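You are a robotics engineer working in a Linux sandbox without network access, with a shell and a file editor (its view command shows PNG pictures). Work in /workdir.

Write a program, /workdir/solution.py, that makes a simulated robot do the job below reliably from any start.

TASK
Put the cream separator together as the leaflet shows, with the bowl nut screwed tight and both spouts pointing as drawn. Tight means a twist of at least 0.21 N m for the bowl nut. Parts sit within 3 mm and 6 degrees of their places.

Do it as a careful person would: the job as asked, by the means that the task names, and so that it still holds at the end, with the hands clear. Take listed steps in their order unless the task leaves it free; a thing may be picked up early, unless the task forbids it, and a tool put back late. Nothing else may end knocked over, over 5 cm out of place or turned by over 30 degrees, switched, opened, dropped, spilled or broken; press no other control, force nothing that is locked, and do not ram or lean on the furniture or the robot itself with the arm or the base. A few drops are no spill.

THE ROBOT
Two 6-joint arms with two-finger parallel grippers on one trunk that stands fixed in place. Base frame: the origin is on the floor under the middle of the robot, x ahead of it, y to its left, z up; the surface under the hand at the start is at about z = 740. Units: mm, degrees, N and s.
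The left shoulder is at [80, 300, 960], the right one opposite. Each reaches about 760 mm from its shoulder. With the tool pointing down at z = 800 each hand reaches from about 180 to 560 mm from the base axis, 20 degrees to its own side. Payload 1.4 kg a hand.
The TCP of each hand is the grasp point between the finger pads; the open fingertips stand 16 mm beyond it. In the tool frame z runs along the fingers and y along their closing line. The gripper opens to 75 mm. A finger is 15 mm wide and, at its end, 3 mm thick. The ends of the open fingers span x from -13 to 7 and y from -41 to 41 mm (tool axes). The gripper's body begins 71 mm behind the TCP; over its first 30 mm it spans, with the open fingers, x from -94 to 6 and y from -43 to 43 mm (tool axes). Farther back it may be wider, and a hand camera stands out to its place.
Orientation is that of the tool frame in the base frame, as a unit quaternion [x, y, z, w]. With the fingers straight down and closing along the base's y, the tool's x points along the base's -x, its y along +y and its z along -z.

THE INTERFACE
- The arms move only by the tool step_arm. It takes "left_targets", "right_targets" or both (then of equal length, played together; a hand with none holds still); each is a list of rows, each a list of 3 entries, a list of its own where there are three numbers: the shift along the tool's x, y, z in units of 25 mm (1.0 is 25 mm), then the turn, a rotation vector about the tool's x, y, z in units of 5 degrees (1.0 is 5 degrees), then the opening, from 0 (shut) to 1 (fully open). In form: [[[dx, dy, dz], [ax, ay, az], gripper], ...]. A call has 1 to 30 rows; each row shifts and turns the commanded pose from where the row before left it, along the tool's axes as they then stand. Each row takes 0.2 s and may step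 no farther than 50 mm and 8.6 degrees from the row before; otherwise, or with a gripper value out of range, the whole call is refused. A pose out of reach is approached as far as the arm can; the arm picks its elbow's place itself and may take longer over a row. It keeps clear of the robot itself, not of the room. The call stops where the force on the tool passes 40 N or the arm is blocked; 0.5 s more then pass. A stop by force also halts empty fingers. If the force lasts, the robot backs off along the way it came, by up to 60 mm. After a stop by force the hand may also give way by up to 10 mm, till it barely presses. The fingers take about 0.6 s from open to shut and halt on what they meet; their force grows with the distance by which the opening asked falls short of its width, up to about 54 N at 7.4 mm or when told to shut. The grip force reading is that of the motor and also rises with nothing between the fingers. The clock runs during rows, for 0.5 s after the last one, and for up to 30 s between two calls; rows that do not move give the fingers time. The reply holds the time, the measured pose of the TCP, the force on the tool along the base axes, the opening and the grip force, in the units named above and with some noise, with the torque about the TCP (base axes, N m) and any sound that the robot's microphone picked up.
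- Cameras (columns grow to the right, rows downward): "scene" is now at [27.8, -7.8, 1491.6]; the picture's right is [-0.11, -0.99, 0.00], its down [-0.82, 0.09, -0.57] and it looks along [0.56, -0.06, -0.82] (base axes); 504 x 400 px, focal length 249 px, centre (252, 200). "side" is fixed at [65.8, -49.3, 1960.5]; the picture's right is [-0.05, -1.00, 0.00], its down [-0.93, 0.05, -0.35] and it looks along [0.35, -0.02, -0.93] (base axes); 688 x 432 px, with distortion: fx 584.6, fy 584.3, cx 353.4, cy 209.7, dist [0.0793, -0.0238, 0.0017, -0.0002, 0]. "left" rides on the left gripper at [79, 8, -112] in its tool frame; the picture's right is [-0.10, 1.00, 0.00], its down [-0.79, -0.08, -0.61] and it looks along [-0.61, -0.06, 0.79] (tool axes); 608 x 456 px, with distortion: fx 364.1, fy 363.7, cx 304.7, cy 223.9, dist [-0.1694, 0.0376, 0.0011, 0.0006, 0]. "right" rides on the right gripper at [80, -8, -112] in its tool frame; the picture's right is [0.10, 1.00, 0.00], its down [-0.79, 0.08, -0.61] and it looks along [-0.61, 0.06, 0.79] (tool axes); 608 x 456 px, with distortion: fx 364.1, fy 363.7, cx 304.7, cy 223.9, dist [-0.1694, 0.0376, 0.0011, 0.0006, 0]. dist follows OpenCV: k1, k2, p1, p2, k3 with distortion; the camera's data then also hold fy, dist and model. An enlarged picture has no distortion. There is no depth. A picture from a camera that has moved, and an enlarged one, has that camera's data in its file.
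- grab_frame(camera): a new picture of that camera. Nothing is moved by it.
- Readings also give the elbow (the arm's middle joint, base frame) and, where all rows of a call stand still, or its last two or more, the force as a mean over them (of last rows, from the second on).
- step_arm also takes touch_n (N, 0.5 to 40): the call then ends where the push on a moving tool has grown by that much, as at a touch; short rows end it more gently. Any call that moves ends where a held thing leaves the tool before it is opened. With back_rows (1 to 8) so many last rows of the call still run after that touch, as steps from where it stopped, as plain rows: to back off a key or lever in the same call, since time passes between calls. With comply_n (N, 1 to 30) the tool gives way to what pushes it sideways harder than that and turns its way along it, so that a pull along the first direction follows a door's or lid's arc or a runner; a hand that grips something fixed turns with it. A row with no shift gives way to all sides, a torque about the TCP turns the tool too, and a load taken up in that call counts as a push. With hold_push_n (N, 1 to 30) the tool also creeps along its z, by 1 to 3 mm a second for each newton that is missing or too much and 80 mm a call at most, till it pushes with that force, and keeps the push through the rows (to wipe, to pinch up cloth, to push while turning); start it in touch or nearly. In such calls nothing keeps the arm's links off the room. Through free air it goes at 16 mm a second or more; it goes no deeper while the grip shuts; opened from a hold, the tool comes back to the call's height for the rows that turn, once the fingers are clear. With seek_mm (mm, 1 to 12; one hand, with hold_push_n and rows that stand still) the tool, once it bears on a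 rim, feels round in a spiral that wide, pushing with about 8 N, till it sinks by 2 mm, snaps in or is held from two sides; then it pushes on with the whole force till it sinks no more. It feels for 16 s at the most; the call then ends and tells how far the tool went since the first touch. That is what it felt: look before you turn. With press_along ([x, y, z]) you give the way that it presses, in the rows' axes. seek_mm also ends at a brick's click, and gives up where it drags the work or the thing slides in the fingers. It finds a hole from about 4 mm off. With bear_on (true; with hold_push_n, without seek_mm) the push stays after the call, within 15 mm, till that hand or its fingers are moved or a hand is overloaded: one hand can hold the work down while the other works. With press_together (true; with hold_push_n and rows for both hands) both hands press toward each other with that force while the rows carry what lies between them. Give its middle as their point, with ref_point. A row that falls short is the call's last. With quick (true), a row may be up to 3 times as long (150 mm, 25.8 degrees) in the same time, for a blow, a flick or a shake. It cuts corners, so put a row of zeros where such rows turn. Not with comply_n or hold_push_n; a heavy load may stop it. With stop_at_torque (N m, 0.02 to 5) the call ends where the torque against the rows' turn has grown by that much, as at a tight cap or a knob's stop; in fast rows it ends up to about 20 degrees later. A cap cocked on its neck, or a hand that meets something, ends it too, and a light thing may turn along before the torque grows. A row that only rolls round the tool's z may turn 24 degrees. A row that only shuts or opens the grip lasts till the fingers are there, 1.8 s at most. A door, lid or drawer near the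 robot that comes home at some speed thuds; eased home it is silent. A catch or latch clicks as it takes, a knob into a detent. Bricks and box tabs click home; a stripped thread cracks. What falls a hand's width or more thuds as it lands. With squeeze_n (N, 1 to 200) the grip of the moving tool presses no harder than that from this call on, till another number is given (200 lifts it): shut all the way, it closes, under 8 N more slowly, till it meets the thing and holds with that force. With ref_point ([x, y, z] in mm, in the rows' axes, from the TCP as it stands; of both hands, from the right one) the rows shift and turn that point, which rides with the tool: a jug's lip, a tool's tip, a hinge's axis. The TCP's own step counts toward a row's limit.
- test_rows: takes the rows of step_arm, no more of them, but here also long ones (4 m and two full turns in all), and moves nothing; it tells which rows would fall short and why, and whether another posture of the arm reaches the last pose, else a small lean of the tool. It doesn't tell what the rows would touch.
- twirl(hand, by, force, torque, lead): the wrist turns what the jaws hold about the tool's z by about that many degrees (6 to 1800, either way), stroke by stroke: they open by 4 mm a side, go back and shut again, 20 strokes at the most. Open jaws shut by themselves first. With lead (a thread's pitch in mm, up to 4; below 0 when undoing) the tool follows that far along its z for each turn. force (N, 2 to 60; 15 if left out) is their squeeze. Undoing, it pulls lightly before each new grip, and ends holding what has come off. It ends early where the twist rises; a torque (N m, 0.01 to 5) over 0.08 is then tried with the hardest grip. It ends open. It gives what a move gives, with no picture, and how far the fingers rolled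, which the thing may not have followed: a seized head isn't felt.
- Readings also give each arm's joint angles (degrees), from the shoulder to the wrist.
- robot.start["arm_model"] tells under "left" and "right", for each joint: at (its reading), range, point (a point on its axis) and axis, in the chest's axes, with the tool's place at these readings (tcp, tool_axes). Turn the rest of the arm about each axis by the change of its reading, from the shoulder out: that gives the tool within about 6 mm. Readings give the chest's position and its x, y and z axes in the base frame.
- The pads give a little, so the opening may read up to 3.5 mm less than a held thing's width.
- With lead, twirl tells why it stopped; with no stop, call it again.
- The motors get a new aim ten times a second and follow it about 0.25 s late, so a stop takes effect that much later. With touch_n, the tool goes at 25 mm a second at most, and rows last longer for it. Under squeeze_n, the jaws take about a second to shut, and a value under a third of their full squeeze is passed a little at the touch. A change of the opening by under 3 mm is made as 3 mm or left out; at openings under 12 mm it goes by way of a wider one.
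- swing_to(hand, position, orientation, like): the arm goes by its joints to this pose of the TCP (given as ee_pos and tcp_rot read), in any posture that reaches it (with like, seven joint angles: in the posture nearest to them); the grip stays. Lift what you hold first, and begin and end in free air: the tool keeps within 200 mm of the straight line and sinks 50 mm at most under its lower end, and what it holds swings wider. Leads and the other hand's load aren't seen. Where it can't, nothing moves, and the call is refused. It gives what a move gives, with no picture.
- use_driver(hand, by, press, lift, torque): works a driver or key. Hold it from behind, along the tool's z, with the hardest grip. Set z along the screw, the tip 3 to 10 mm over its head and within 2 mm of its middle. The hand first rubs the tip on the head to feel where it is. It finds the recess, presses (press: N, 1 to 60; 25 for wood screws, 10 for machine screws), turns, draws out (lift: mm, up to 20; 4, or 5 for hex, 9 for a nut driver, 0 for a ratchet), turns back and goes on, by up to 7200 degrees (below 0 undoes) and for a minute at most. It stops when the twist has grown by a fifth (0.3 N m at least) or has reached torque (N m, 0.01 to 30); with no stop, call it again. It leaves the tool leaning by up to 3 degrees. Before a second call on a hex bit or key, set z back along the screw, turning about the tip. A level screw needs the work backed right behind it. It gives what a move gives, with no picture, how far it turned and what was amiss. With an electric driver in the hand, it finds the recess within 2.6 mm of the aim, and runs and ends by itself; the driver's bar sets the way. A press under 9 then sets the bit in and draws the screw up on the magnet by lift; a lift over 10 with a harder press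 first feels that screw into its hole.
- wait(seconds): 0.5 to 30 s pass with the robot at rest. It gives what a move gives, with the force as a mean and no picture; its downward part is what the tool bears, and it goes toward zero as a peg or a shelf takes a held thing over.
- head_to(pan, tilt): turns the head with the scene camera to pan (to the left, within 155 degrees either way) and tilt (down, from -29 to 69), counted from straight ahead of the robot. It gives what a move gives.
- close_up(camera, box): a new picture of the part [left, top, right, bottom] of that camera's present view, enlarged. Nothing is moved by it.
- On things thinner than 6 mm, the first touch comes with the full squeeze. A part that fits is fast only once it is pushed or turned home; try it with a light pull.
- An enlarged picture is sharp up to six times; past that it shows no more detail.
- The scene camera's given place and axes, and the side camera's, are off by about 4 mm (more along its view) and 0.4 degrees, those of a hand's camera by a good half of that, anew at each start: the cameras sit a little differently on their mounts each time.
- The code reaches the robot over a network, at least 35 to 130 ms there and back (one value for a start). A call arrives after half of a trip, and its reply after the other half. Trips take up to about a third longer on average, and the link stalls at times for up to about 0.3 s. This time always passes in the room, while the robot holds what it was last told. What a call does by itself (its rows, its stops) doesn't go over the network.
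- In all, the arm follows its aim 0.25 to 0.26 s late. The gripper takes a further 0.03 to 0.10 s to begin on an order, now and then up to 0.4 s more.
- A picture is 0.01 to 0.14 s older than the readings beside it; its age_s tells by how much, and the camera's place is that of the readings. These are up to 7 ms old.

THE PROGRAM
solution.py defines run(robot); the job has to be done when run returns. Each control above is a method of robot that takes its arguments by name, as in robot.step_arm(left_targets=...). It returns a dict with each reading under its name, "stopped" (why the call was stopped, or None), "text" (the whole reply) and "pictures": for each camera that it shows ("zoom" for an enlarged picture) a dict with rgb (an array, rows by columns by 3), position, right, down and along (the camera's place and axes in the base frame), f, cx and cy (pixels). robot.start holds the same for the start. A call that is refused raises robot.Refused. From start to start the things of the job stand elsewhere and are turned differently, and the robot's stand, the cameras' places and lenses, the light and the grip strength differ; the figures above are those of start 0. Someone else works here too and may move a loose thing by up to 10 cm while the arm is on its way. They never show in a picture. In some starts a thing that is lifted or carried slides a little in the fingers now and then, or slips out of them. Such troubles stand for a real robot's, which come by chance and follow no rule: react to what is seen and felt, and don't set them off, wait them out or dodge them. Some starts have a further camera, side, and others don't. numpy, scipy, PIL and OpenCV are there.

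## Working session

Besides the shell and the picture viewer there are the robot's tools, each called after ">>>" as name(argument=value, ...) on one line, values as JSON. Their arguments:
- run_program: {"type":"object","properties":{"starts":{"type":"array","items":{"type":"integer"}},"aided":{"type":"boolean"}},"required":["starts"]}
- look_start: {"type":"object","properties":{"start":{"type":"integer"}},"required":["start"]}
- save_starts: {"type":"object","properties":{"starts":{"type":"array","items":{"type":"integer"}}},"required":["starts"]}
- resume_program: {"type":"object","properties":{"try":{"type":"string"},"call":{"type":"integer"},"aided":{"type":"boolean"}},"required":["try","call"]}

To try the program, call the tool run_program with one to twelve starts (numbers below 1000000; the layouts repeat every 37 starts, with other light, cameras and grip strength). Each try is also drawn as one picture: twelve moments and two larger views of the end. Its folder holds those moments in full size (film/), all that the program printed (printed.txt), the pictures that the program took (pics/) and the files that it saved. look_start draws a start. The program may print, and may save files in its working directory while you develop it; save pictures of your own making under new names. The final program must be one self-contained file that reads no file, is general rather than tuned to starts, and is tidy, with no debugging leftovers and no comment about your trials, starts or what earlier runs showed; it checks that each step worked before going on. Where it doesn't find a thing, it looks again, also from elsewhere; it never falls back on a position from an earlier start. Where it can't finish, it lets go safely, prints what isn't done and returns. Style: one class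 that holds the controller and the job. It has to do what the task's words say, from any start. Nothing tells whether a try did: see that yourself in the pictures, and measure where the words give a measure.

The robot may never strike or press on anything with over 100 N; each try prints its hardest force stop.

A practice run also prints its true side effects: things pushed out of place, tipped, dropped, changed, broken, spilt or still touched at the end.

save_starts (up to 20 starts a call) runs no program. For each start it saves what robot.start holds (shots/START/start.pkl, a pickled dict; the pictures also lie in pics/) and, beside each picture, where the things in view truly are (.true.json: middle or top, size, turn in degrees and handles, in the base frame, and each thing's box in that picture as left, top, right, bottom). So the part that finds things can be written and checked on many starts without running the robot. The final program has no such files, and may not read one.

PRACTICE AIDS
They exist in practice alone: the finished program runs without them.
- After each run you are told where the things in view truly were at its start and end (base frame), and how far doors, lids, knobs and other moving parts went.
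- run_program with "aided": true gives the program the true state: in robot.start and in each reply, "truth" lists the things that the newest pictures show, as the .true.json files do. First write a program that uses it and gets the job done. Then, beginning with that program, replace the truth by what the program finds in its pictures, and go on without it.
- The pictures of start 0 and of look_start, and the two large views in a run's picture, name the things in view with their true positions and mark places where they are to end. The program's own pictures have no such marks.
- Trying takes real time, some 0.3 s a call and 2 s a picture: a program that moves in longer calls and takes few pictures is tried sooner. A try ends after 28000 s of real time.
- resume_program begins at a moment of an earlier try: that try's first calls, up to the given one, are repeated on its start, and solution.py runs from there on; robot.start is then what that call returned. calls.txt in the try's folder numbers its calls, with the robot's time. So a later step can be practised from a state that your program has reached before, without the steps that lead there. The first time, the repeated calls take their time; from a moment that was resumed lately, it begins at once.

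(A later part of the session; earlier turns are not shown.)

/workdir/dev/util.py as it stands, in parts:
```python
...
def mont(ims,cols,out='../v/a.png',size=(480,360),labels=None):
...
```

```bash
cd /workdir && grep -n "def " src/j_job.py; sed -n '/def tighten/,/^    def [a-z_]*(self/p' src/j_job.py | head -80; cat dev/odd.py; cat dev/util.py | head -30
```

```text
4:    def on_axis(self, thing):
8:    def near_view(self, hand, thing, margin):
11:    def seek(self, views, thing, places, shifts, step):
21:    def shown(self, views, thing, landmarks=()):
26:    def confirm(self, views, thing, landmarks=(), floor=TABLE - 5):
32:    def track(self, views, thing, places, shifts, step, landmarks=()):
45:    def measure_loose(self, hand, thing):
53:    def measure_held(self, thing, views, landmarks=()):
64:    def look_at_stack(self, thing):
77:    def measure_fitted(self, thing):
92:    def measure_cups(self, plug):
103:    def measure_heading(self, spout):
112:    def caught(self, thing):
116:    def started(self, thing):
121:    def close_in(self, hand, poses, point):
129:    def reach(self, hand, tool, opening):
135:    def grip(self, thing, plan):
154:    def bring(self, thing, place, tolerance=0.8):
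161:    def align(self, thing, plan, height):
175:    def lower(self, thing, place):
198:    def bear_down(self, thing, force, travel=0.0):
206:    def press_home(self, plug, force):
222:    def withdraw(self, hand, way):
227:    def let_go(self, thing):
234:    def set_aside(self, thing, plan):
247:    def put_on(self, thing, plan):
274:    def centre(self, plug):
287:    def tuck_in(self, ring):
293:        def poses(heading):
305:    def accept(self, thing):
322:    def nut_grasp(self, heading, tilt, depth=0.0):
325:    def sweep_range(self, hand, tilt):
333:    def sweep(self, hand, end, sink=0.0):
341:    def screw_down(self, nut):
372:    def tighten(self, hand, headings):
386:    def aim(self, spout):
390:        def poses(tilt):
406:    def check_spouts(self, tolerance):
419:    def changes(self, view):
431:    def credible(self, thing):
439:    def tumble(self, views, kind, ground, ray, shifts):
453:    def suspects(self, view, kind):
475:    def inspect(self, sighting, guess):
495:    def promise(self, guess):
501:    def outlooks(self, kind):
512:    def search(self, kind):
535:    def next_part(self, kind):
543:    def recover(self, kind):
558:    def install(self, kind):
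584:    def clear_hands(self):
596:    def assemble(self):
611:def run(robot):
    def tighten(self, hand, headings):
        """Turn the nut in small steps with the firmest grip. Returns whether it came to resist enough."""
        arm = self.arms[hand]
        self.work_fingers(hand, 0)
        unloaded, twists = arm.command - arm.angles, [0]
        for heading in headings[1:]:
            twists.append(self.sweep(hand, heading, PITCH / 360))
            if min(twists[-2:]) >= TIGHT:
                break
        self.send(hand, [arm.angles + unloaded])
        return min(twists[-2:]) >= TIGHT

    # -------------------------------------------------------------- the spouts

    def aim(self, spout):
import sys,glob,re
for f in sorted(glob.glob('/workdir/runs/%s_*/log.txt'%sys.argv[1])):
    o=[];k=''
    for l in open(f):
        if 'FINAL' in l:break
        m=re.match(r'#(\d+) \d+s +(.*)',l)
        if not m:continue
        n,r=m[1],m[2];w=r.split()
        if w[0]=='install':k=w[1]
        if w[0]=='!!':o.append('%s %s !%s:%s'%(n,k,w[1],r.split("'")[1].split(': ')[-1][:22] if "'" in r else r))
        elif r.endswith('False') and w[0] in('accept','lower'):o.append('%s %s %s'%(n,k,w[0][:3]))
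        elif w[0] in('aim','tuck_in','set_aside'):o.append('%s %s %s'%(n,k,w[0]))
        elif w[0]=='work_fingers' and w[-1]!='EXC' and float(w[2])>0 and abs(float(w[2])-float(w[-1]))>1.5:o.append('%s %s open %s>%s'%(n,k,w[2],w[-1]))
    if o:print(f.split('/')[3][1:].replace('_start','/'),' | '.join(o[:9]))
import cv2,numpy as np
def mont(ims,cols,out='../v/a.png',size=(480,360),labels=None):
    o=[]
    for k,i in enumerate(ims):
        s=min(size[0]/i.shape[1],size[1]/i.shape[0]);i=cv2.resize(np.ascontiguousarray(i),None,fx=s,fy=s,interpolation=cv2.INTER_AREA if s<1 else cv2.INTER_CUBIC)[:size[1],:size[0]]
        c=np.zeros((size[1],size[0],3),np.uint8);c[:i.shape[0],:i.shape[1]]=i
        if labels is not None: cv2.putText(c,str(labels[k]),(3,14),0,0.5,(255,0,255),1)
        o.append(c)
    while len(o)%cols:o.append(o[0]*0)
    cv2.imwrite(out,np.vstack([np.hstack(o[j:j+cols]) for j in range(0,len(o),cols)])[:,:,::-1])
```

```bash
cd /workdir/dev && cat > seq.py <<'EOF'
import cv2,glob,sys,re
from util import mont
d,lo,hi,out=sys.argv[1],int(sys.argv[2]),int(sys.argv[3]),sys.argv[4]
num=lambda f:int(re.findall(r'(\d+)_[a-z]+\.png',f)[0])
f=[g for g in sorted(glob.glob('/workdir/runs/%s/pics/*.png'%d),key=num) if lo<=num(g)<=hi]
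st=max(1,-(-len(f)//48));f=f[::st]
mont([cv2.imread(g)[...,::-1] for g in f],8,out=out,size=(230,185),labels=[num(g) for g in f])
EOF
python seq.py 047_start121 1270 1400 ../v/a.png; sed -n 196,320p ../src/j_job.py; sed -n 535,612p ../src/j_job.py
```

```text
        return gap < leeway + 0.4

    def bear_down(self, thing, force, travel=0.0):
        """Push a held part straight down, commanding each soft joint as much farther as its share of the force takes."""
        hand, arm = thing.hand, self.arms[thing.hand]
        frames = self.true_chain(hand, arm.angles, self.posture(hand).load)
        slope = jacobian(frames, apply(frames[-1], spot(thing)))
        ahead = np.linalg.solve(slope, (0, 0, 0, 0, 0, -travel)) - force * np.degrees(slope[5]) / 1000 / STIFFNESS
        self.send(hand, np.linspace(arm.command, arm.command + ahead, 6)[1:])

    def press_home(self, plug, force):
        """Push the plug into its socket and ease off again, also where the arm stops as blocked."""
        hand, arm = plug.hand, self.arms[plug.hand]
        self.work_fingers(hand, 0)
        if lean(self.where(plug)) > 1.5:
            self.bring(plug, pose(self.where(plug)[:3, 3], yaw(self.where(plug)) * UP))
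        unloaded = arm.command - arm.angles
        try:
            self.bear_down(plug, 0.3 * force, self.where(plug)[2, 3] - self.seat("plug")[2])
            for share in (0.25, 0.25, 0.2, -0.5, -0.5):
                self.bear_down(plug, share * force)
        except Trouble:
            if not self.held(hand):
                raise
            self.send(hand, [arm.angles + unloaded])

    def withdraw(self, hand, way):
        for goal in approach(way, self.tool(hand))[1::-1]:
            if self.solve(hand, goal) is not None:
                self.line(hand, goal, 9)

    def let_go(self, thing):
        """Open the fingers and draw the hand back to where it sees the part."""
        hand = thing.hand
        locate(thing, self.where(thing)).hand = None
        self.work_fingers(hand, thing.way.opening)
        self.withdraw(hand, thing.way)

    def set_aside(self, thing, plan):
        """Put a held part down on a free spot. Unless it is left standing there, it has to be found anew."""
        hand, hold = thing.hand, inv(placed(thing))
        self.travel(hand, self.solve(hand, raised(plan.place @ hold, 40 + sunk(thing.way, plan.place @ hold))))
        self.measure_held(thing, [self.near_view(hand, thing, 16)])
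        fall = sunk(thing.way, plan.place @ inv(placed(thing)))
        self.bring(thing, raised(plan.place, fall + 18))
        self.lower(thing, raised(plan.place, max(fall, thing.way.drop * (thing.kind == "disc"))))
        self.let_go(thing)
        locate(thing, plan.place)
        if lean(plan.place) > 1 or fall > 8:
            self.forget(thing)

    def put_on(self, thing, plan):
        """Take a held part to its seat and leave it there."""
        hand, stops = thing.hand, thing.way.stops
        if not self.on_axis(thing):
            self.travel(hand, self.solve(hand, self.goal(thing, plan, stops[0] + 10) @ inv(placed(thing))))
        self.arrived = True
        if len(stops) > 1 and self.where(thing)[2, 3] > TABLE + stops[0] - 8:
            self.align(thing, plan, stops[0])
        for _ in range(3):
            if self.started(thing):
                break
            self.align(thing, plan, stops[-1])
            if self.lower(thing, self.goal(thing, plan)):
                break
        if not self.caught(thing):
            raise Trouble("it does not go on")
        if thing.kind == "nut":
            self.sweep(hand, self.sweep_range(hand, plan.tilt)[-2], PITCH / 360)
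        if thing.kind == "plug" and plan.tilt <= 70:
            self.press_home(thing, min(22 + 4 * len(self.tried), 34))
            self.centre(thing)
        elif thing.way.play and self.where(thing)[2, 3] < self.seat(thing.kind)[2] + 3:
            middle = spot(self.stack[-1] if thing.kind == "float" else self.base)
            self.bring(thing, pose(np.r_[middle[:2], self.where(thing)[2, 3]], yaw(plan.place) * UP))
            self.bear_down(thing, thing.way.weight)
        self.let_go(thing)

    def centre(self, plug):
        """The cups' plays add up, so lift the tank a little by the plug and nudge the chamber onto the base's axis with it."""
        chamber, floater, tank = self.stack[-3:]
        middle = spot(self.base) + floater.sway * (-0.4, -0.4, 0) + (tank.way.seat + 0.8) * UP
        self.bear_down(plug, -tank.way.weight)
        for count in range(9):
            self.measure_cups(plug)
            lag, place = (middle - spot(chamber)) * (1, 1, 0), self.where(plug)
            lead = 1.5 * unit(lag) * (count < 6 and norm(lag) > 1 + 0.1 * count)
            if not lead.any() and norm((middle - spot(tank))[:2]) < 1 + 0.05 * count:
                break
            self.bring(plug, pose(place[:3, 3] + middle + lead - spot(tank), yaw(place) * UP), 0.5)

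    def tuck_in(self, ring):
        """Stroke a ring that rides on the rim of the bowl's bottom inward, with the shut fingers."""
        seat = self.seat("ring")
        offset = (spot(ring) - seat) * (1, 1, 0)
        outward = unit(offset - 20 * placed(ring)[:3, 2] * (1, 1, 0))

        def poses(heading):
            track = ((31 + norm(offset), 75), (31 + norm(offset), 16), (31 + norm(offset), 4), (27, 4))
            return [slanted(seat + radius * outward + height * UP, heading, 25) @ pose((-5, 0, -16)) for radius, height in track]

        hand, heading = self.handiest(0, range(-180, 180, 10), poses)
        high, above, touch, inside = poses(heading)
        self.reach(hand, high, 0)
        self.look_at_stack(ring)
        self.close_in(hand, (high, above), (5, 0, 16))
        for goal in (touch, inside, above, high):
            self.line(hand, goal, 3)

    def accept(self, thing):
        """Count a part as fitted if it is seen in its place; the nut is first screwed down."""
        offset, play = self.measure_fitted(thing), thing.way.play
        rim = offset[2] + min(thing.form.radius, 52) * np.radians(lean(placed(thing)))
        leeway = min(1.2 + 0.5 * len(self.tried), 2.6) if thing.kind == "plug" else 2.6
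        if thing.kind == "nut" and self.started(thing):
            self.screw_down(thing)
        elif norm(offset[:2]) < 2.5 + 1.5 * play and rim < leeway and abs(self.amiss(thing)) < 3:
            thing.sway = spot(thing) - spot(self.stack[-1])
            locate(thing, pose(self.seat(thing.kind), yaw(placed(thing)) * UP), (0, 0, 3 * (thing.kind in POINTED), play, play, 0))
        else:
            return False
        self.stack.append(thing)
        return True

    # -------------------------------------------------------------- the nut
    def next_part(self, kind):
        """The part of a kind to go on with: the one in a hand, else the one on the stack, else the farthest."""
        for _ in range(3):
            if kind in self.missing():
                self.search(kind)
        found = [thing for thing in without(self.things, *self.stack) if thing.kind == kind]
        return max(found, key=lambda thing: (bool(thing.hand), self.on_axis(thing), spot(thing)[0]), default=None)

    def recover(self, kind):
        """After a trouble, bring the hands into free air."""
        for hand, arm in self.arms.items():
            thing = self.held(hand)
            if thing and self.caught(thing):
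                self.let_go(thing)
            elif not self.parked(hand):
                if not thing:
                    self.work_fingers(hand, np.clip(self.reply[hand + "_opening"] + 10 * (not arm.opening), HANDLING[kind].opening, SPAN))
                elif norm((self.where(thing)[:3, 3] - spot(self.base))[:2]) < 50:
                    self.send(hand, [arm.angles])
                    with suppress(Trouble):
                        self.line(hand, raised(self.tool(hand), max(1, TABLE + thing.way.stops[0] + 5 - self.where(thing)[2, 3])), 6)
                self.follow(hand, paced(hand, [arm.angles, lifted(hand, arm.angles, forward(hand, arm.angles)[2, 3] + 20, 3)]))

    def install(self, kind):
        """Fit the next part of a kind, trying anew after each trouble."""
        self.tried, self.inspected, trouble = [], [], None
        for _ in range(16):
            try:
                if trouble:
                    trouble = None
                    self.recover(kind)
                thing = self.next_part(kind)
                if thing is None:
                    trouble = "it is not to be found"
                    break
                if not thing.hand:
                    if self.on_axis(thing) and self.accept(thing):
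                        return
                    if kind == "ring" and self.caught(thing):
                        self.tuck_in(thing)
                        continue
                    self.grip(thing, self.plan(thing))
                plan = self.tried[-1]
                self.revise(thing, plan)
                (self.put_on if plan.fitting else self.set_aside)(thing, plan)
            except (Trouble, self.robot.Refused) as error:
                trouble, self.setbacks = error, self.setbacks + 1
        raise Trouble(f"{kind}: {trouble or 'it does not sit in its place'}")

    def clear_hands(self):
        """Set down what a hand still holds, and park both."""
        for hand in HANDS:
            thing = self.held(hand)
            if thing and self.caught(thing):
                self.let_go(thing)
            elif thing:
                plan = Record(place=pose(self.free_spots(thing)[0], yaw(self.where(thing)) * UP), fitting=False)
                self.revise(thing, plan)
                self.set_aside(thing, plan)
            self.park(hand)

    def assemble(self):
        try:
            self.survey()
            for kind in PARTS[:-1]:
                self.install(kind)
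            self.check_spouts(2.5)
            self.install("plug")
            self.check_spouts(3.5)
            print("The separator is put together.")
        except (Trouble, self.robot.Refused) as trouble:
            print(f"Stopped: {trouble}. Not done:", ", ".join(PARTS[len(self.stack[1:]):] + ("the last check of the spouts",)))
            with suppress(Trouble, self.robot.Refused):
                self.clear_hands()


def run(robot):
    Assembler(robot).assemble()
```

View /workdir/v/a.png

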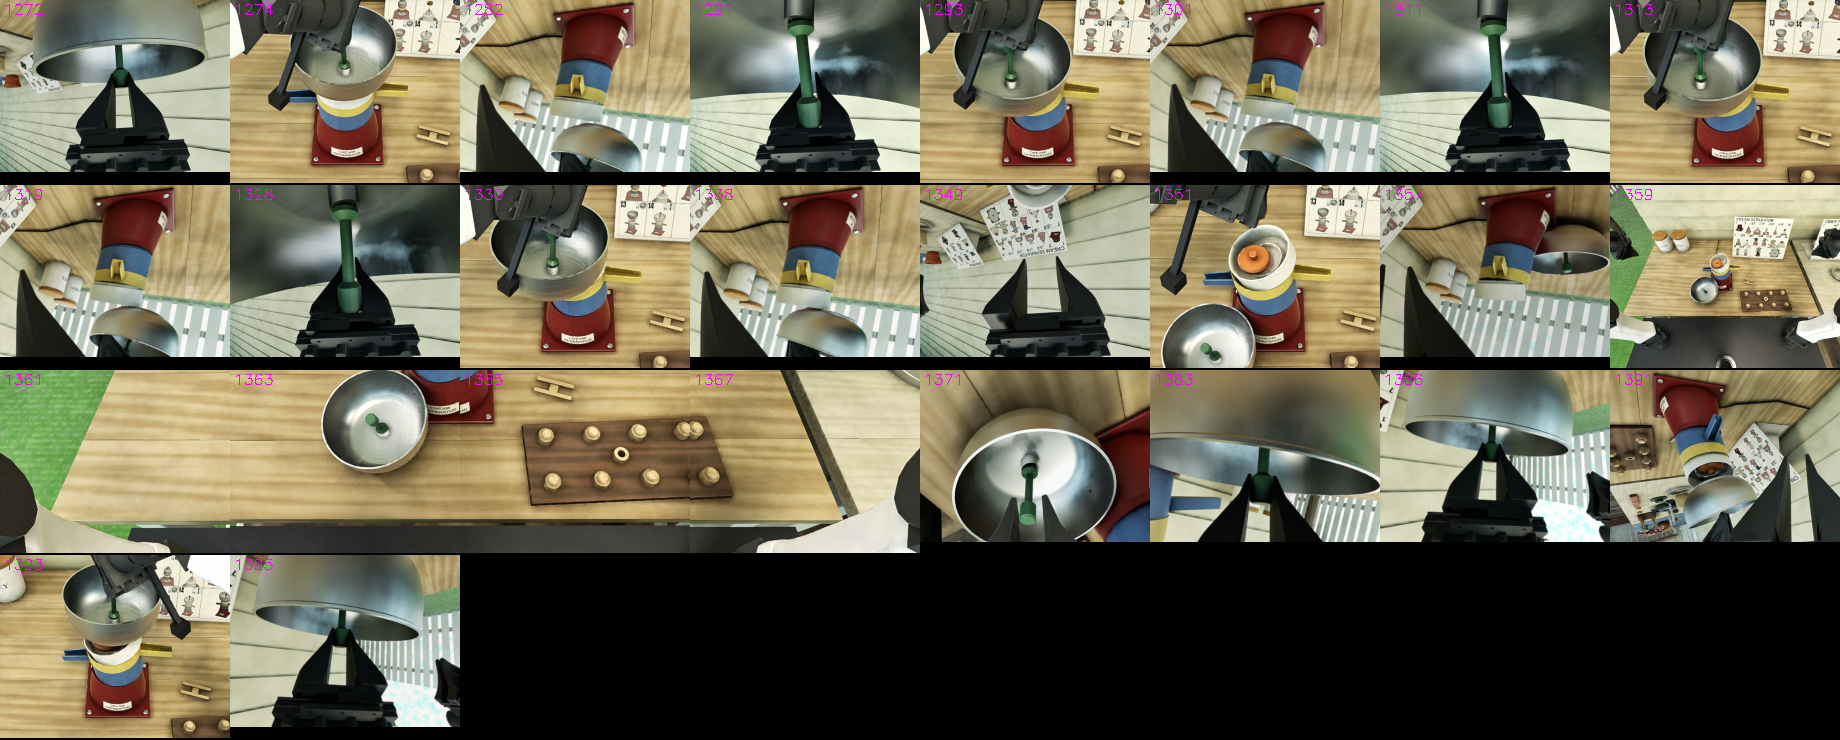

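```bash
cd /workdir/dev && ls ../runs/047_start121/pics | grep png | sort -n | awk -F_ '$1>=1225 && $1<=1360' | tr '\n' ' '; sed -n 1215,1300p ../runs/047_start121/calls.txt | awk '{printf "%s:%s:%s ", $1,$2,substr($4,1,5)}'; cat > seq2.py <<'EOF'
import cv2,glob,sys,re
from util import mont
d,lo,hi,out=sys.argv[1],int(sys.argv[2]),int(sys.argv[3]),sys.argv[4]
num=lambda f:int(re.findall(r'(\d+)_[a-z]+\.png',f)[0])
f=[g for g in sorted(glob.glob('/workdir/runs/%s/pics/*.png'%d),key=num) if lo<=num(g)<=hi]
mont([cv2.imread(g)[...,::-1] for g in f],6,out=out,size=(320,256),labels=[num(g) for g in f])
EOF
python seq2.py 047_start121 1310 1358 ../v/a.png; sed -n 88,102p ../src/j_job.py; sed -n 150,160p ../src/j_job.py
```

```text
1226_zoom.png 1228_zoom.png 1229_zoom.png 1230_zoom.png 1234_zoom.png 1235_zoom.png 1236_zoom.png 1241_zoom.png 1242_zoom.png 1243_zoom.png 1263_zoom.png 1264_zoom.png 1265_zoom.png 1272_zoom.png 1273_zoom.png 1274_zoom.png 1281_zoom.png 1282_zoom.png 1283_zoom.png 1291_zoom.png 1292_zoom.png 1293_zoom.png 1300_zoom.png 1301_zoom.png 1302_zoom.png 1311_zoom.png 1312_zoom.png 1313_zoom.png 1318_zoom.png 1319_zoom.png 1320_zoom.png 1328_zoom.png 1329_zoom.png 1330_zoom.png 1337_zoom.png 1338_zoom.png 1339_zoom.png 1349_zoom.png 1350_zoom.png 1351_zoom.png 1356_zoom.png 1357_zoom.png 1358_zoom.png 1359_scene.png 1360_zoom.png 1215:1997.7:close 1216:1998.2:close 1217:2000.6:step_ 1218:2001.4:step_ 1219:2002.7:step_ 1220:2003.5:step_ 1221:2004.3:step_ 1222:2005.0:step_ 1223:2005.1:close 1224:2005.2:close 1225:2005.8:close 1226:2008.7:step_ 1227:2009.6:step_ 1228:2010.4:step_ 1229:2011.2:step_ 1230:2012.0:step_ 1231:2012.7:step_ 1232:2013.5:step_ 1233:2013.6:close 1234:2013.7:close 1235:2014.3:close 1236:2016.9:step_ 1237:2017.7:step_ 1238:2018.5:step_ 1239:2019.3:step_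 1240:2020.1:step_ 1241:2020.9:step_ 1242:2021.0:close 1243:2021.1:close 1244:2021.7:close 1245:2024.2:step_ 1246:2025.0:step_ 1247:2025.8:step_ 1248:2026.6:step_ 1249:2027.4:step_ 1250:2028.2:step_ 1251:2029.0:step_ 1252:2029.0:close 1253:2029.1:close 1254:2029.7:close 1255:2032.1:step_ 1256:2032.9:step_ 1257:2033.7:step_ 1258:2034.5:step_ 1259:2034.6:close 1260:2034.7:close 1261:2035.3:close 1262:2037.9:step_ 1263:2038.7:step_ 1264:2039.5:step_ 1265:2040.3:step_ 1266:2041.1:step_ 1267:2041.9:step_ 1268:2042.7:step_ 1269:2042.7:close 1270:2042.8:close 1271:2043.5:close 1272:2046.1:step_ 1273:2046.9:step_ 1274:2047.7:step_ 1275:2048.5:step_ 1276:2049.3:step_ 1277:2050.1:step_ 1278:2050.2:close 1279:2050.3:close 1280:2050.9:close 1281:2053.2:step_ 1282:2053.9:step_ 1283:2054.7:step_ 1284:2055.7:step_ 1285:2056.5:step_ 1286:2057.3:step_ 1287:2058.3:step_ 1288:2059.5:step_ 1289:2061.3:step_ 1290:2061.3:close 1291:2061.4:close 1292:2062.0:close 1293:2064.5:step_ 1294:2065.9:step_ 1295:2070.2:step_ 1296:2071.1:step_ 1297:2071.2:close 1298:2071.3:close 1299:2072.1:close 1300:2074.1:grab_             self.find_heading(views, thing)
        self.confirm(views, thing, landmarks, seat[2] + lowest - (0.9 if thing.kind == "disc" else 4))
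        return spot(thing) - seat

    def measure_cups(self, plug):
        """Find the cups within their play, as the head and the parked hands see them."""
        views, landmarks = self.look_at_stack(plug)
        views = [view for view in views if view.camera == "scene" or self.parked(view.camera)]
        for cup in (part for part in self.stack[1:] if part.way.wall > 50):
            loose = cup is self.stack[-1]
            place = pose(spot(self.base) + cup.way.seat * UP, yaw(placed(cup)) * UP)
            locate(cup, place, (loose, loose, 3 * (cup.kind in POINTED), 2, 2, 2 * loose))
            self.seek(views, cup, [place], grid(steps(5, 1), steps(5, 1), range(1 + 6 * loose)), 1)
        self.fit(views, landmarks, reach=2)

        if not self.started(thing):
            self.line(hand, raised(self.tool(hand), 28), 5)
            self.measure_held(thing, [self.near_view(hand, thing, 16)])

    def bring(self, thing, place, tolerance=0.8):
        """Move a held part straight to a pose and let it come to rest there."""
        way = straight(self.where(thing), place, 5)
        if len(way) > 2:
            self.carry(thing, way)
        self.settle(thing.hand, place @ inv(placed(thing)), apply(placed(thing), 5 * UP), tolerance, 6)
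```

View /workdir/v/a.png

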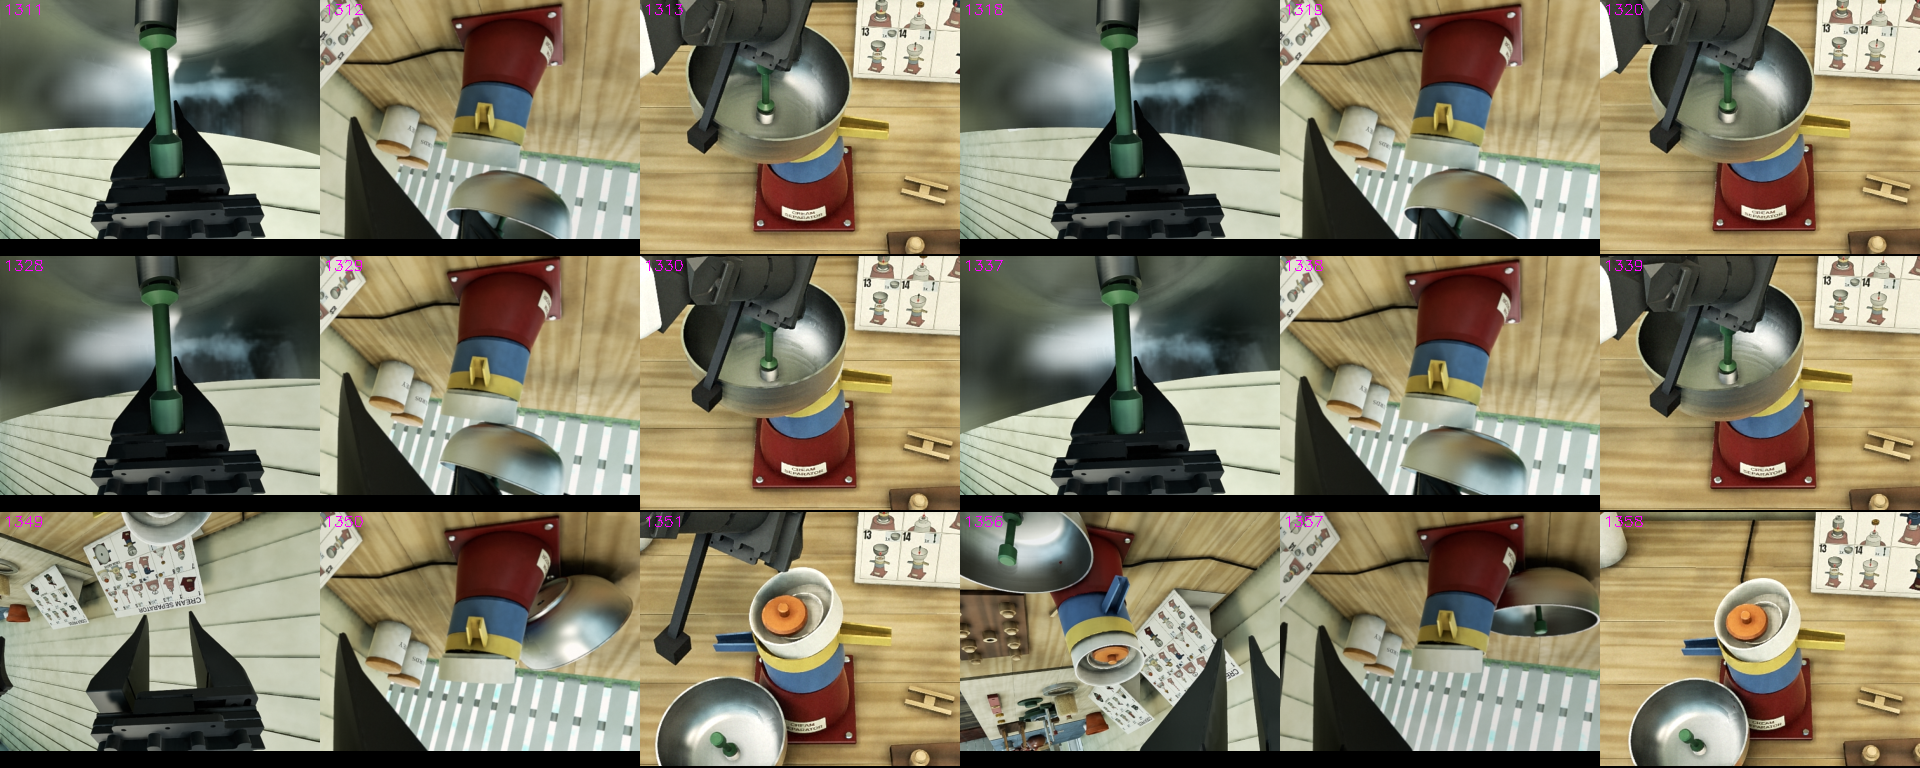

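```bash
cd /workdir/dev && python seq2.py 047_start121 1224 1302 ../v/a.png; for d in ../runs/047_*; do echo $d $(stat -c %y $d/solution.py | cut -c12-19) $(ls -tr $d/pics | head -1 | xargs -I{} stat -c %y $d/pics/{} | cut -c12-19) $(stat -c %y $d/film.png | cut -c12-19); done; nproc; uptime; sed -n 1,88p ../src/j_job.py; sed -n 112,120p ../src/j_job.py; cat ../runs/047_start121/pics/1263_zoom.json; cat off.py
```

```text
../runs/047_start114 18:20:33 00:00:00 00:00:00
../runs/047_start115 18:20:49 00:00:00 00:00:00
../runs/047_start116 18:20:51 00:00:00 00:00:00
../runs/047_start117 18:20:48 00:00:00 00:00:00
../runs/047_start118 18:20:51 00:00:00 00:00:00
../runs/047_start119 18:20:13 00:00:00 00:00:00
../runs/047_start120 18:20:33 00:00:00 00:00:00
../runs/047_start121 18:20:12 00:00:00 00:00:00
../runs/047_start122 18:20:32 00:00:00 00:00:00
../runs/047_start123 18:20:31 00:00:00 00:00:00
../runs/047_start124 18:20:12 00:00:00 00:00:00
../runs/047_start125 18:20:13 00:00:00 00:00:00
2
 21:06:19 up 1 day, 37 min,  0 users,  load average: 0.00, 0.08, 0.31

    # -------------------------------------------------------------- measuring near by

    def on_axis(self, thing):
        foot = self.where(thing)[:3, 3] - spot(self.base)
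        return norm(foot[:2]) < 15 and foot[2] > 95

    def near_view(self, hand, thing, margin):
        return self.close_view(hand, apply(self.where(thing), thing.form.middle), thing.form.bound + margin)

    def seek(self, views, thing, places, shifts, step):
        """Take a thing to have the pose, with one of the shifts, in which the views show it best. Returns the ranking."""
        finds = []
        for place in places:
            self.believe(thing, place)
            scores = sum(self.likeness(view, thing, shifts, step) for view in views) - 0.003 * norm(shifts, axis=1).clip(0, 30)
            finds.append((-scores.max(), len(finds), pose(shifts[scores.argmax()]) @ place))
        self.believe(thing, min(finds)[2])
        return [place for _, _, place in sorted(finds)]

    def shown(self, views, thing, landmarks=()):
        """Fit a thing to the views. Returns how well each of them then shows it."""
        self.fit(views, [thing, *landmarks])
        return [self.likeness(view, thing)[0] for view in views]

    def confirm(self, views, thing, landmarks=(), floor=TABLE - 5):
        least = 0.2 if thing.hand or lean(placed(thing)) > 40 else 0.32
        if max(self.shown(views, thing, landmarks)) < least or self.where(thing)[2, 3] < floor:
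            self.forget(thing)
            raise Trouble("it is not where it was expected")

    def track(self, views, thing, places, shifts, step, landmarks=()):
        """Fit a thing as it is believed to lie, unless it shows clearly better in another pose."""
        best, state = 1.15 * sum(self.shown(views, thing, landmarks)) + 0.03, dict(vars(thing))
        for place in self.seek(views, thing, places, shifts, step)[:8]:
            self.believe(thing, place)
            score = sum(self.shown(views, thing, landmarks))
            if score > best:
                best, state = score, dict(vars(thing))
            if best > 0.45 * len(views):
                break
        vars(thing).update(state)
        self.confirm(views, thing, landmarks)

    def measure_loose(self, hand, thing):
        known = placed(thing)
        leans = lean(known) > 1
        locate(thing, known, (2 * leans, 2 * leans, 3 * (leans or thing.kind in POINTED), 1.5, 1.5, 0.5))
        self.track([self.near_view(hand, thing, 30)], thing, [known], grid(steps(24, 2), steps(24, 2), [0]), 2.5)
        if norm(spot(thing) - known[:3, 3]) > 9:
            raise Trouble("it has been moved")

    def measure_held(self, thing, views, landmarks=()):
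        """Find a part between the fingers, where it may have slid down and swung."""
        tool, known = self.tool(thing.hand), self.where(thing)
        pads, closing = apply(tool, thing.way.point), tool[:3, 1]
        level = unit(np.cross(closing, UP))
        shifts = grid(np.arange(-9, min(thing.form.height, 24) - 2, 1.5), steps(6, 1.5)) @ [np.cross(closing, level), level]
        turns = [swing * closing for swing in steps(35, 5)]
        turns += [turn * axis for turn, axis in product(steps(9, 3), (UP, 1.5 * level)) if turn and thing.way.wall]
        places = [pose(pads, turn) @ pose(-pads) @ known for turn in turns]
        self.track(views, thing, places, shifts, 1.5, landmarks)

    def look_at_stack(self, thing):
        """Pictures of the stack and a part, and the landmarks that correct each camera's pose in them."""
        low, high = TABLE + (0 if thing.way.play else 90), max(self.where(part)[2, 3] + part.form.height for part in self.stack + [thing]) + 12
        middle, radius = np.r_[spot(self.base)[:2], (low + high) / 2], max(72, (high - low) / 2 + 10, 1.3 * thing.form.bound)
        landmarks = [part for part in self.stack if part.kind not in ("ring", "disc") or part is self.stack[-1]]
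        views = [self.close_view(hand, middle, radius) for hand in HANDS]
        for view in views:
            self.register(view, [landmarks], [view.slack], 16 if self.parked(view.camera) else 8)
        if thing.way.play:
            views.append(self.close_view("scene", middle, radius))
        self.fit(views, landmarks, reach=2)
        return views, landmarks

    def measure_fitted(self, thing):
        """Find a part along the stack's axis. Returns its offset from its seat."""
        seat, known, pointed = self.seat(thing.kind), placed(thing), thing.kind in POINTED
        lowest = -NUT_TRAVEL if thing.kind == "nut" else 0
        locate(thing, known, (2, 2, 4 * pointed, 1, 1, 3))
        views, landmarks = self.look_at_stack(thing)
        heights = np.arange(lowest + 4, TABLE + thing.way.stops[0] - seat[2], 10)
        places = [pose(seat + height * UP, yaw(known) * UP) for height in heights]
        self.seek(views, thing, places + [known], grid(steps(3, 1.5), steps(3, 1.5), range(-5, 5)), 1.5)
        if pointed:
            self.fit(views, [thing])
            self.find_heading(views, thing)
    def caught(self, thing):
        """Whether a part is so far down on the stack that it stays there if it is let go."""
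        return self.on_axis(thing) and self.where(thing)[2, 3] < TABLE + thing.way.caught

    def started(self, thing):
        """Whether the nut is on its thread or the plug in its socket, where they are not to be pulled."""
        place, play = pose(-self.seat(thing.kind)) @ self.where(thing), 3 * thing.way.play
        return thing.kind in ("nut", "plug") and self.caught(thing) and lean(place) < 7 + play and norm(place[:2, 3]) < 3 + play

{"position": [335.9, 118.4, 1067.9], "right": [0.5677, 0.822, 0.0471], "down": [0.0656, -0.1022, 0.9926], "along": [0.8206, -0.5603, -0.112], "f": 311.6, "cx": 320.1, "cy": 233.8, "age_s": 0.043}import os,pickle,time,glob
os.environ.get('NB') or os.system('sh /workdir/dev/build.sh')
from sol import *
from util import mont
np.set_printoptions(precision=2,suppress=True,linewidth=200)
TRUTH=pickle.load(open('/workdir/dev/truth.pkl','rb'))
NAMES={'bowl bottom':'bottom','rubber ring':'ring','distributor cone':'cone','cone disc':'disc','necked disc':'neck','bowl hood':'hood','milk spout':'milk','cream spout':'cream','float chamber':'chamber','float':'float','bowl nut':'nut','tank stopper':'plug','supply tank':'tank'}
def foot(t):
    c=np.array(t['centre'],float);c[2]=t['foot_top_z'][0]
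    if 'spout' in t['name']:c-=33*rot(t['yaw']*UP)[:,0]
    return c
def fake(s):return Assembler(Record(start=pickle.load(open('/workdir/shots/%d/start.pkl'%(s%37),'rb'))))
def draw(A,view,things=None,k=1,marks=False,box=None):
    im=view.lens['rgb'];o=np.zeros(2)
    if box is not None:
        box=np.maximum(np.array(box).astype(int),0);im=im[box[1]:box[3],box[0]:box[2]];o=box[:2]
    im=cv2.resize(im,None,fx=k,fy=k,interpolation=cv2.INTER_CUBIC);C=A.camera_frame(view)[0]
    ms=view.marks if marks else [A.edges_of(view,C,t,450) for t in (A.things if things is None else things)]
    for m in ms:
        if not m:continue
        P=project(view.lens,apply(A.seen_from(view,C,m.thing),m.points))
        for i,p in enumerate(P):cv2.circle(im,tuple((((p-o+.5)*k-.5)*16).astype(int).tolist()),14,(0,255,0) if not hasattr(m,'hits') or m.hits[i] else (255,0,255),-1,cv2.LINE_AA,4)
    return im
def crop(A,view,t,size=300,**k):
    C=A.camera_frame(view)[0];X=apply(A.seen_from(view,C,t),t.form.middle);p=project(view.lens,X);r=t.form.bound*1.1*view.lens['f']/X[2]
    return draw(A,view,k.pop('things',[t]),size/2/r,box=np.r_[p-r,p+r],**k)
def fingers(A):return [g for h in HANDS for g in A.arms[h].grip[:2]]
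def poserr(A,s):
    P=[(spot(t)[:2],min((foot(x)[:2] for x in TRUTH[s%37] if NAMES[x['name']]==t.kind),key=lambda x:norm(x-spot(t)[:2]))) for t in A.things if t.kind in [NAMES[x['name']] for x in TRUTH[0]]]
    a,b=(np.array(P)@[1,1j]).T;k=np.polyfit(b-450,a-b,1);r=a-b-np.polyval(k,b-450)
    return 'shift %.1f %.1f scale %.2f%% rot %.2f rms %.2f max %.2f'%(k[1].real,k[1].imag,100*k[0].real,57.3*k[0].imag,abs(r).std()+abs(r).mean()*0+np.sqrt((abs(r)**2).mean())*0,abs(r).max())
_S={}
def RD(d):return '/workdir/runs/%03d_start%d'%d if isinstance(d,tuple) else '/workdir/runs/'+d
_J={}
def pic(d,l):
    import json
    if d not in _J:_J[d]=[(f,json.load(open(f))) for f in sorted(glob.glob(RD(d)+'/pics/*.json')) if 'true' not in f]
    if l.get('n'):
        calls=[int(x.split()[0]) for x in open(RD(d)+'/calls.txt') if x.split()[-1] in('close_up','grab_frame')]
        F=sorted(_J[d],key=lambda x:int(os.path.basename(x[0]).split('_')[0]));k=calls.index(l['n']-1)-len(calls) if l['n']-1 in calls else -1e9
        if -k<=len(F) and abs(F[k][1]['cx']-l['cx'])+norm(np.array(F[k][1]['position'])-l['position'])<1:l['rgb']=cv2.imread(F[k][0][:-4]+'png')[:,:,::-1].copy();return
        print('pic?',d,l['n'])
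    e,f=min((abs(j['f']-l['f'])+abs(j['cx']-l['cx'])+abs(j['cy']-l['cy'])+norm(np.array(j['position'])-l['position']),f) for f,j in _J[d])
    assert e<1,e
    l['rgb']=cv2.imread(f[:-4]+'png')[:,:,::-1].copy()
def at(d,n,tag='fit'):
    "state at picture n"
    if d not in _S:_S[d]=snaps(RD(d))
    A=Assembler.__new__(Assembler);x=thaw(A,[b for m,t,b in _S[d] if m==n-(tag in('fit','pre')) and t==tag][-1])
    if tag in('fit','pre'):
        for v in x[0]:pic(d,v.lens)
    return (A,*x)
def show(L,cols=2,size=(608,456),allthings=False):
    ims=[];lab=[]
    for d,n in L:
        A,V,t=at(d,n)
        for v in V:ims.append(draw(A,v,A.things if allthings else [t]));lab.append('%s %d %s'%(d,n,v.camera[0]))
    mont(ims,cols,size=size,labels=lab)
def loads(f):
    f=open(f,'rb');o=[]
    while True:
        try:o.append(pickle.load(f))
        except Exception:return o
def sends(d,lo=0,hi=1e9,pr=True):
    f=open(RD(d)+'/send.pkl','rb');o=[]
    while True:
        try:o.append(pickle.load(f))
        except Exception:break
    g=lambda v,k=1:' '.join('%.*f'%(k,x) for x in v)
    for n,ins,h,c0,a0,pl,path,a1,F,T,op,held in o:
        if pr and lo<=n<=hi:print(n,ins[:3],len(path),'dc',g(path[-1]-c0),'| res',g(path[-1]-a1),'| p',g(apply(forward(h,a1),(2,0,10))),'| F',g(F,0))
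    return o
def tru(v,name):return [(t['centre'],t['foot_top_z']) for t in v.lens['truth'] if t['name']==name]
```

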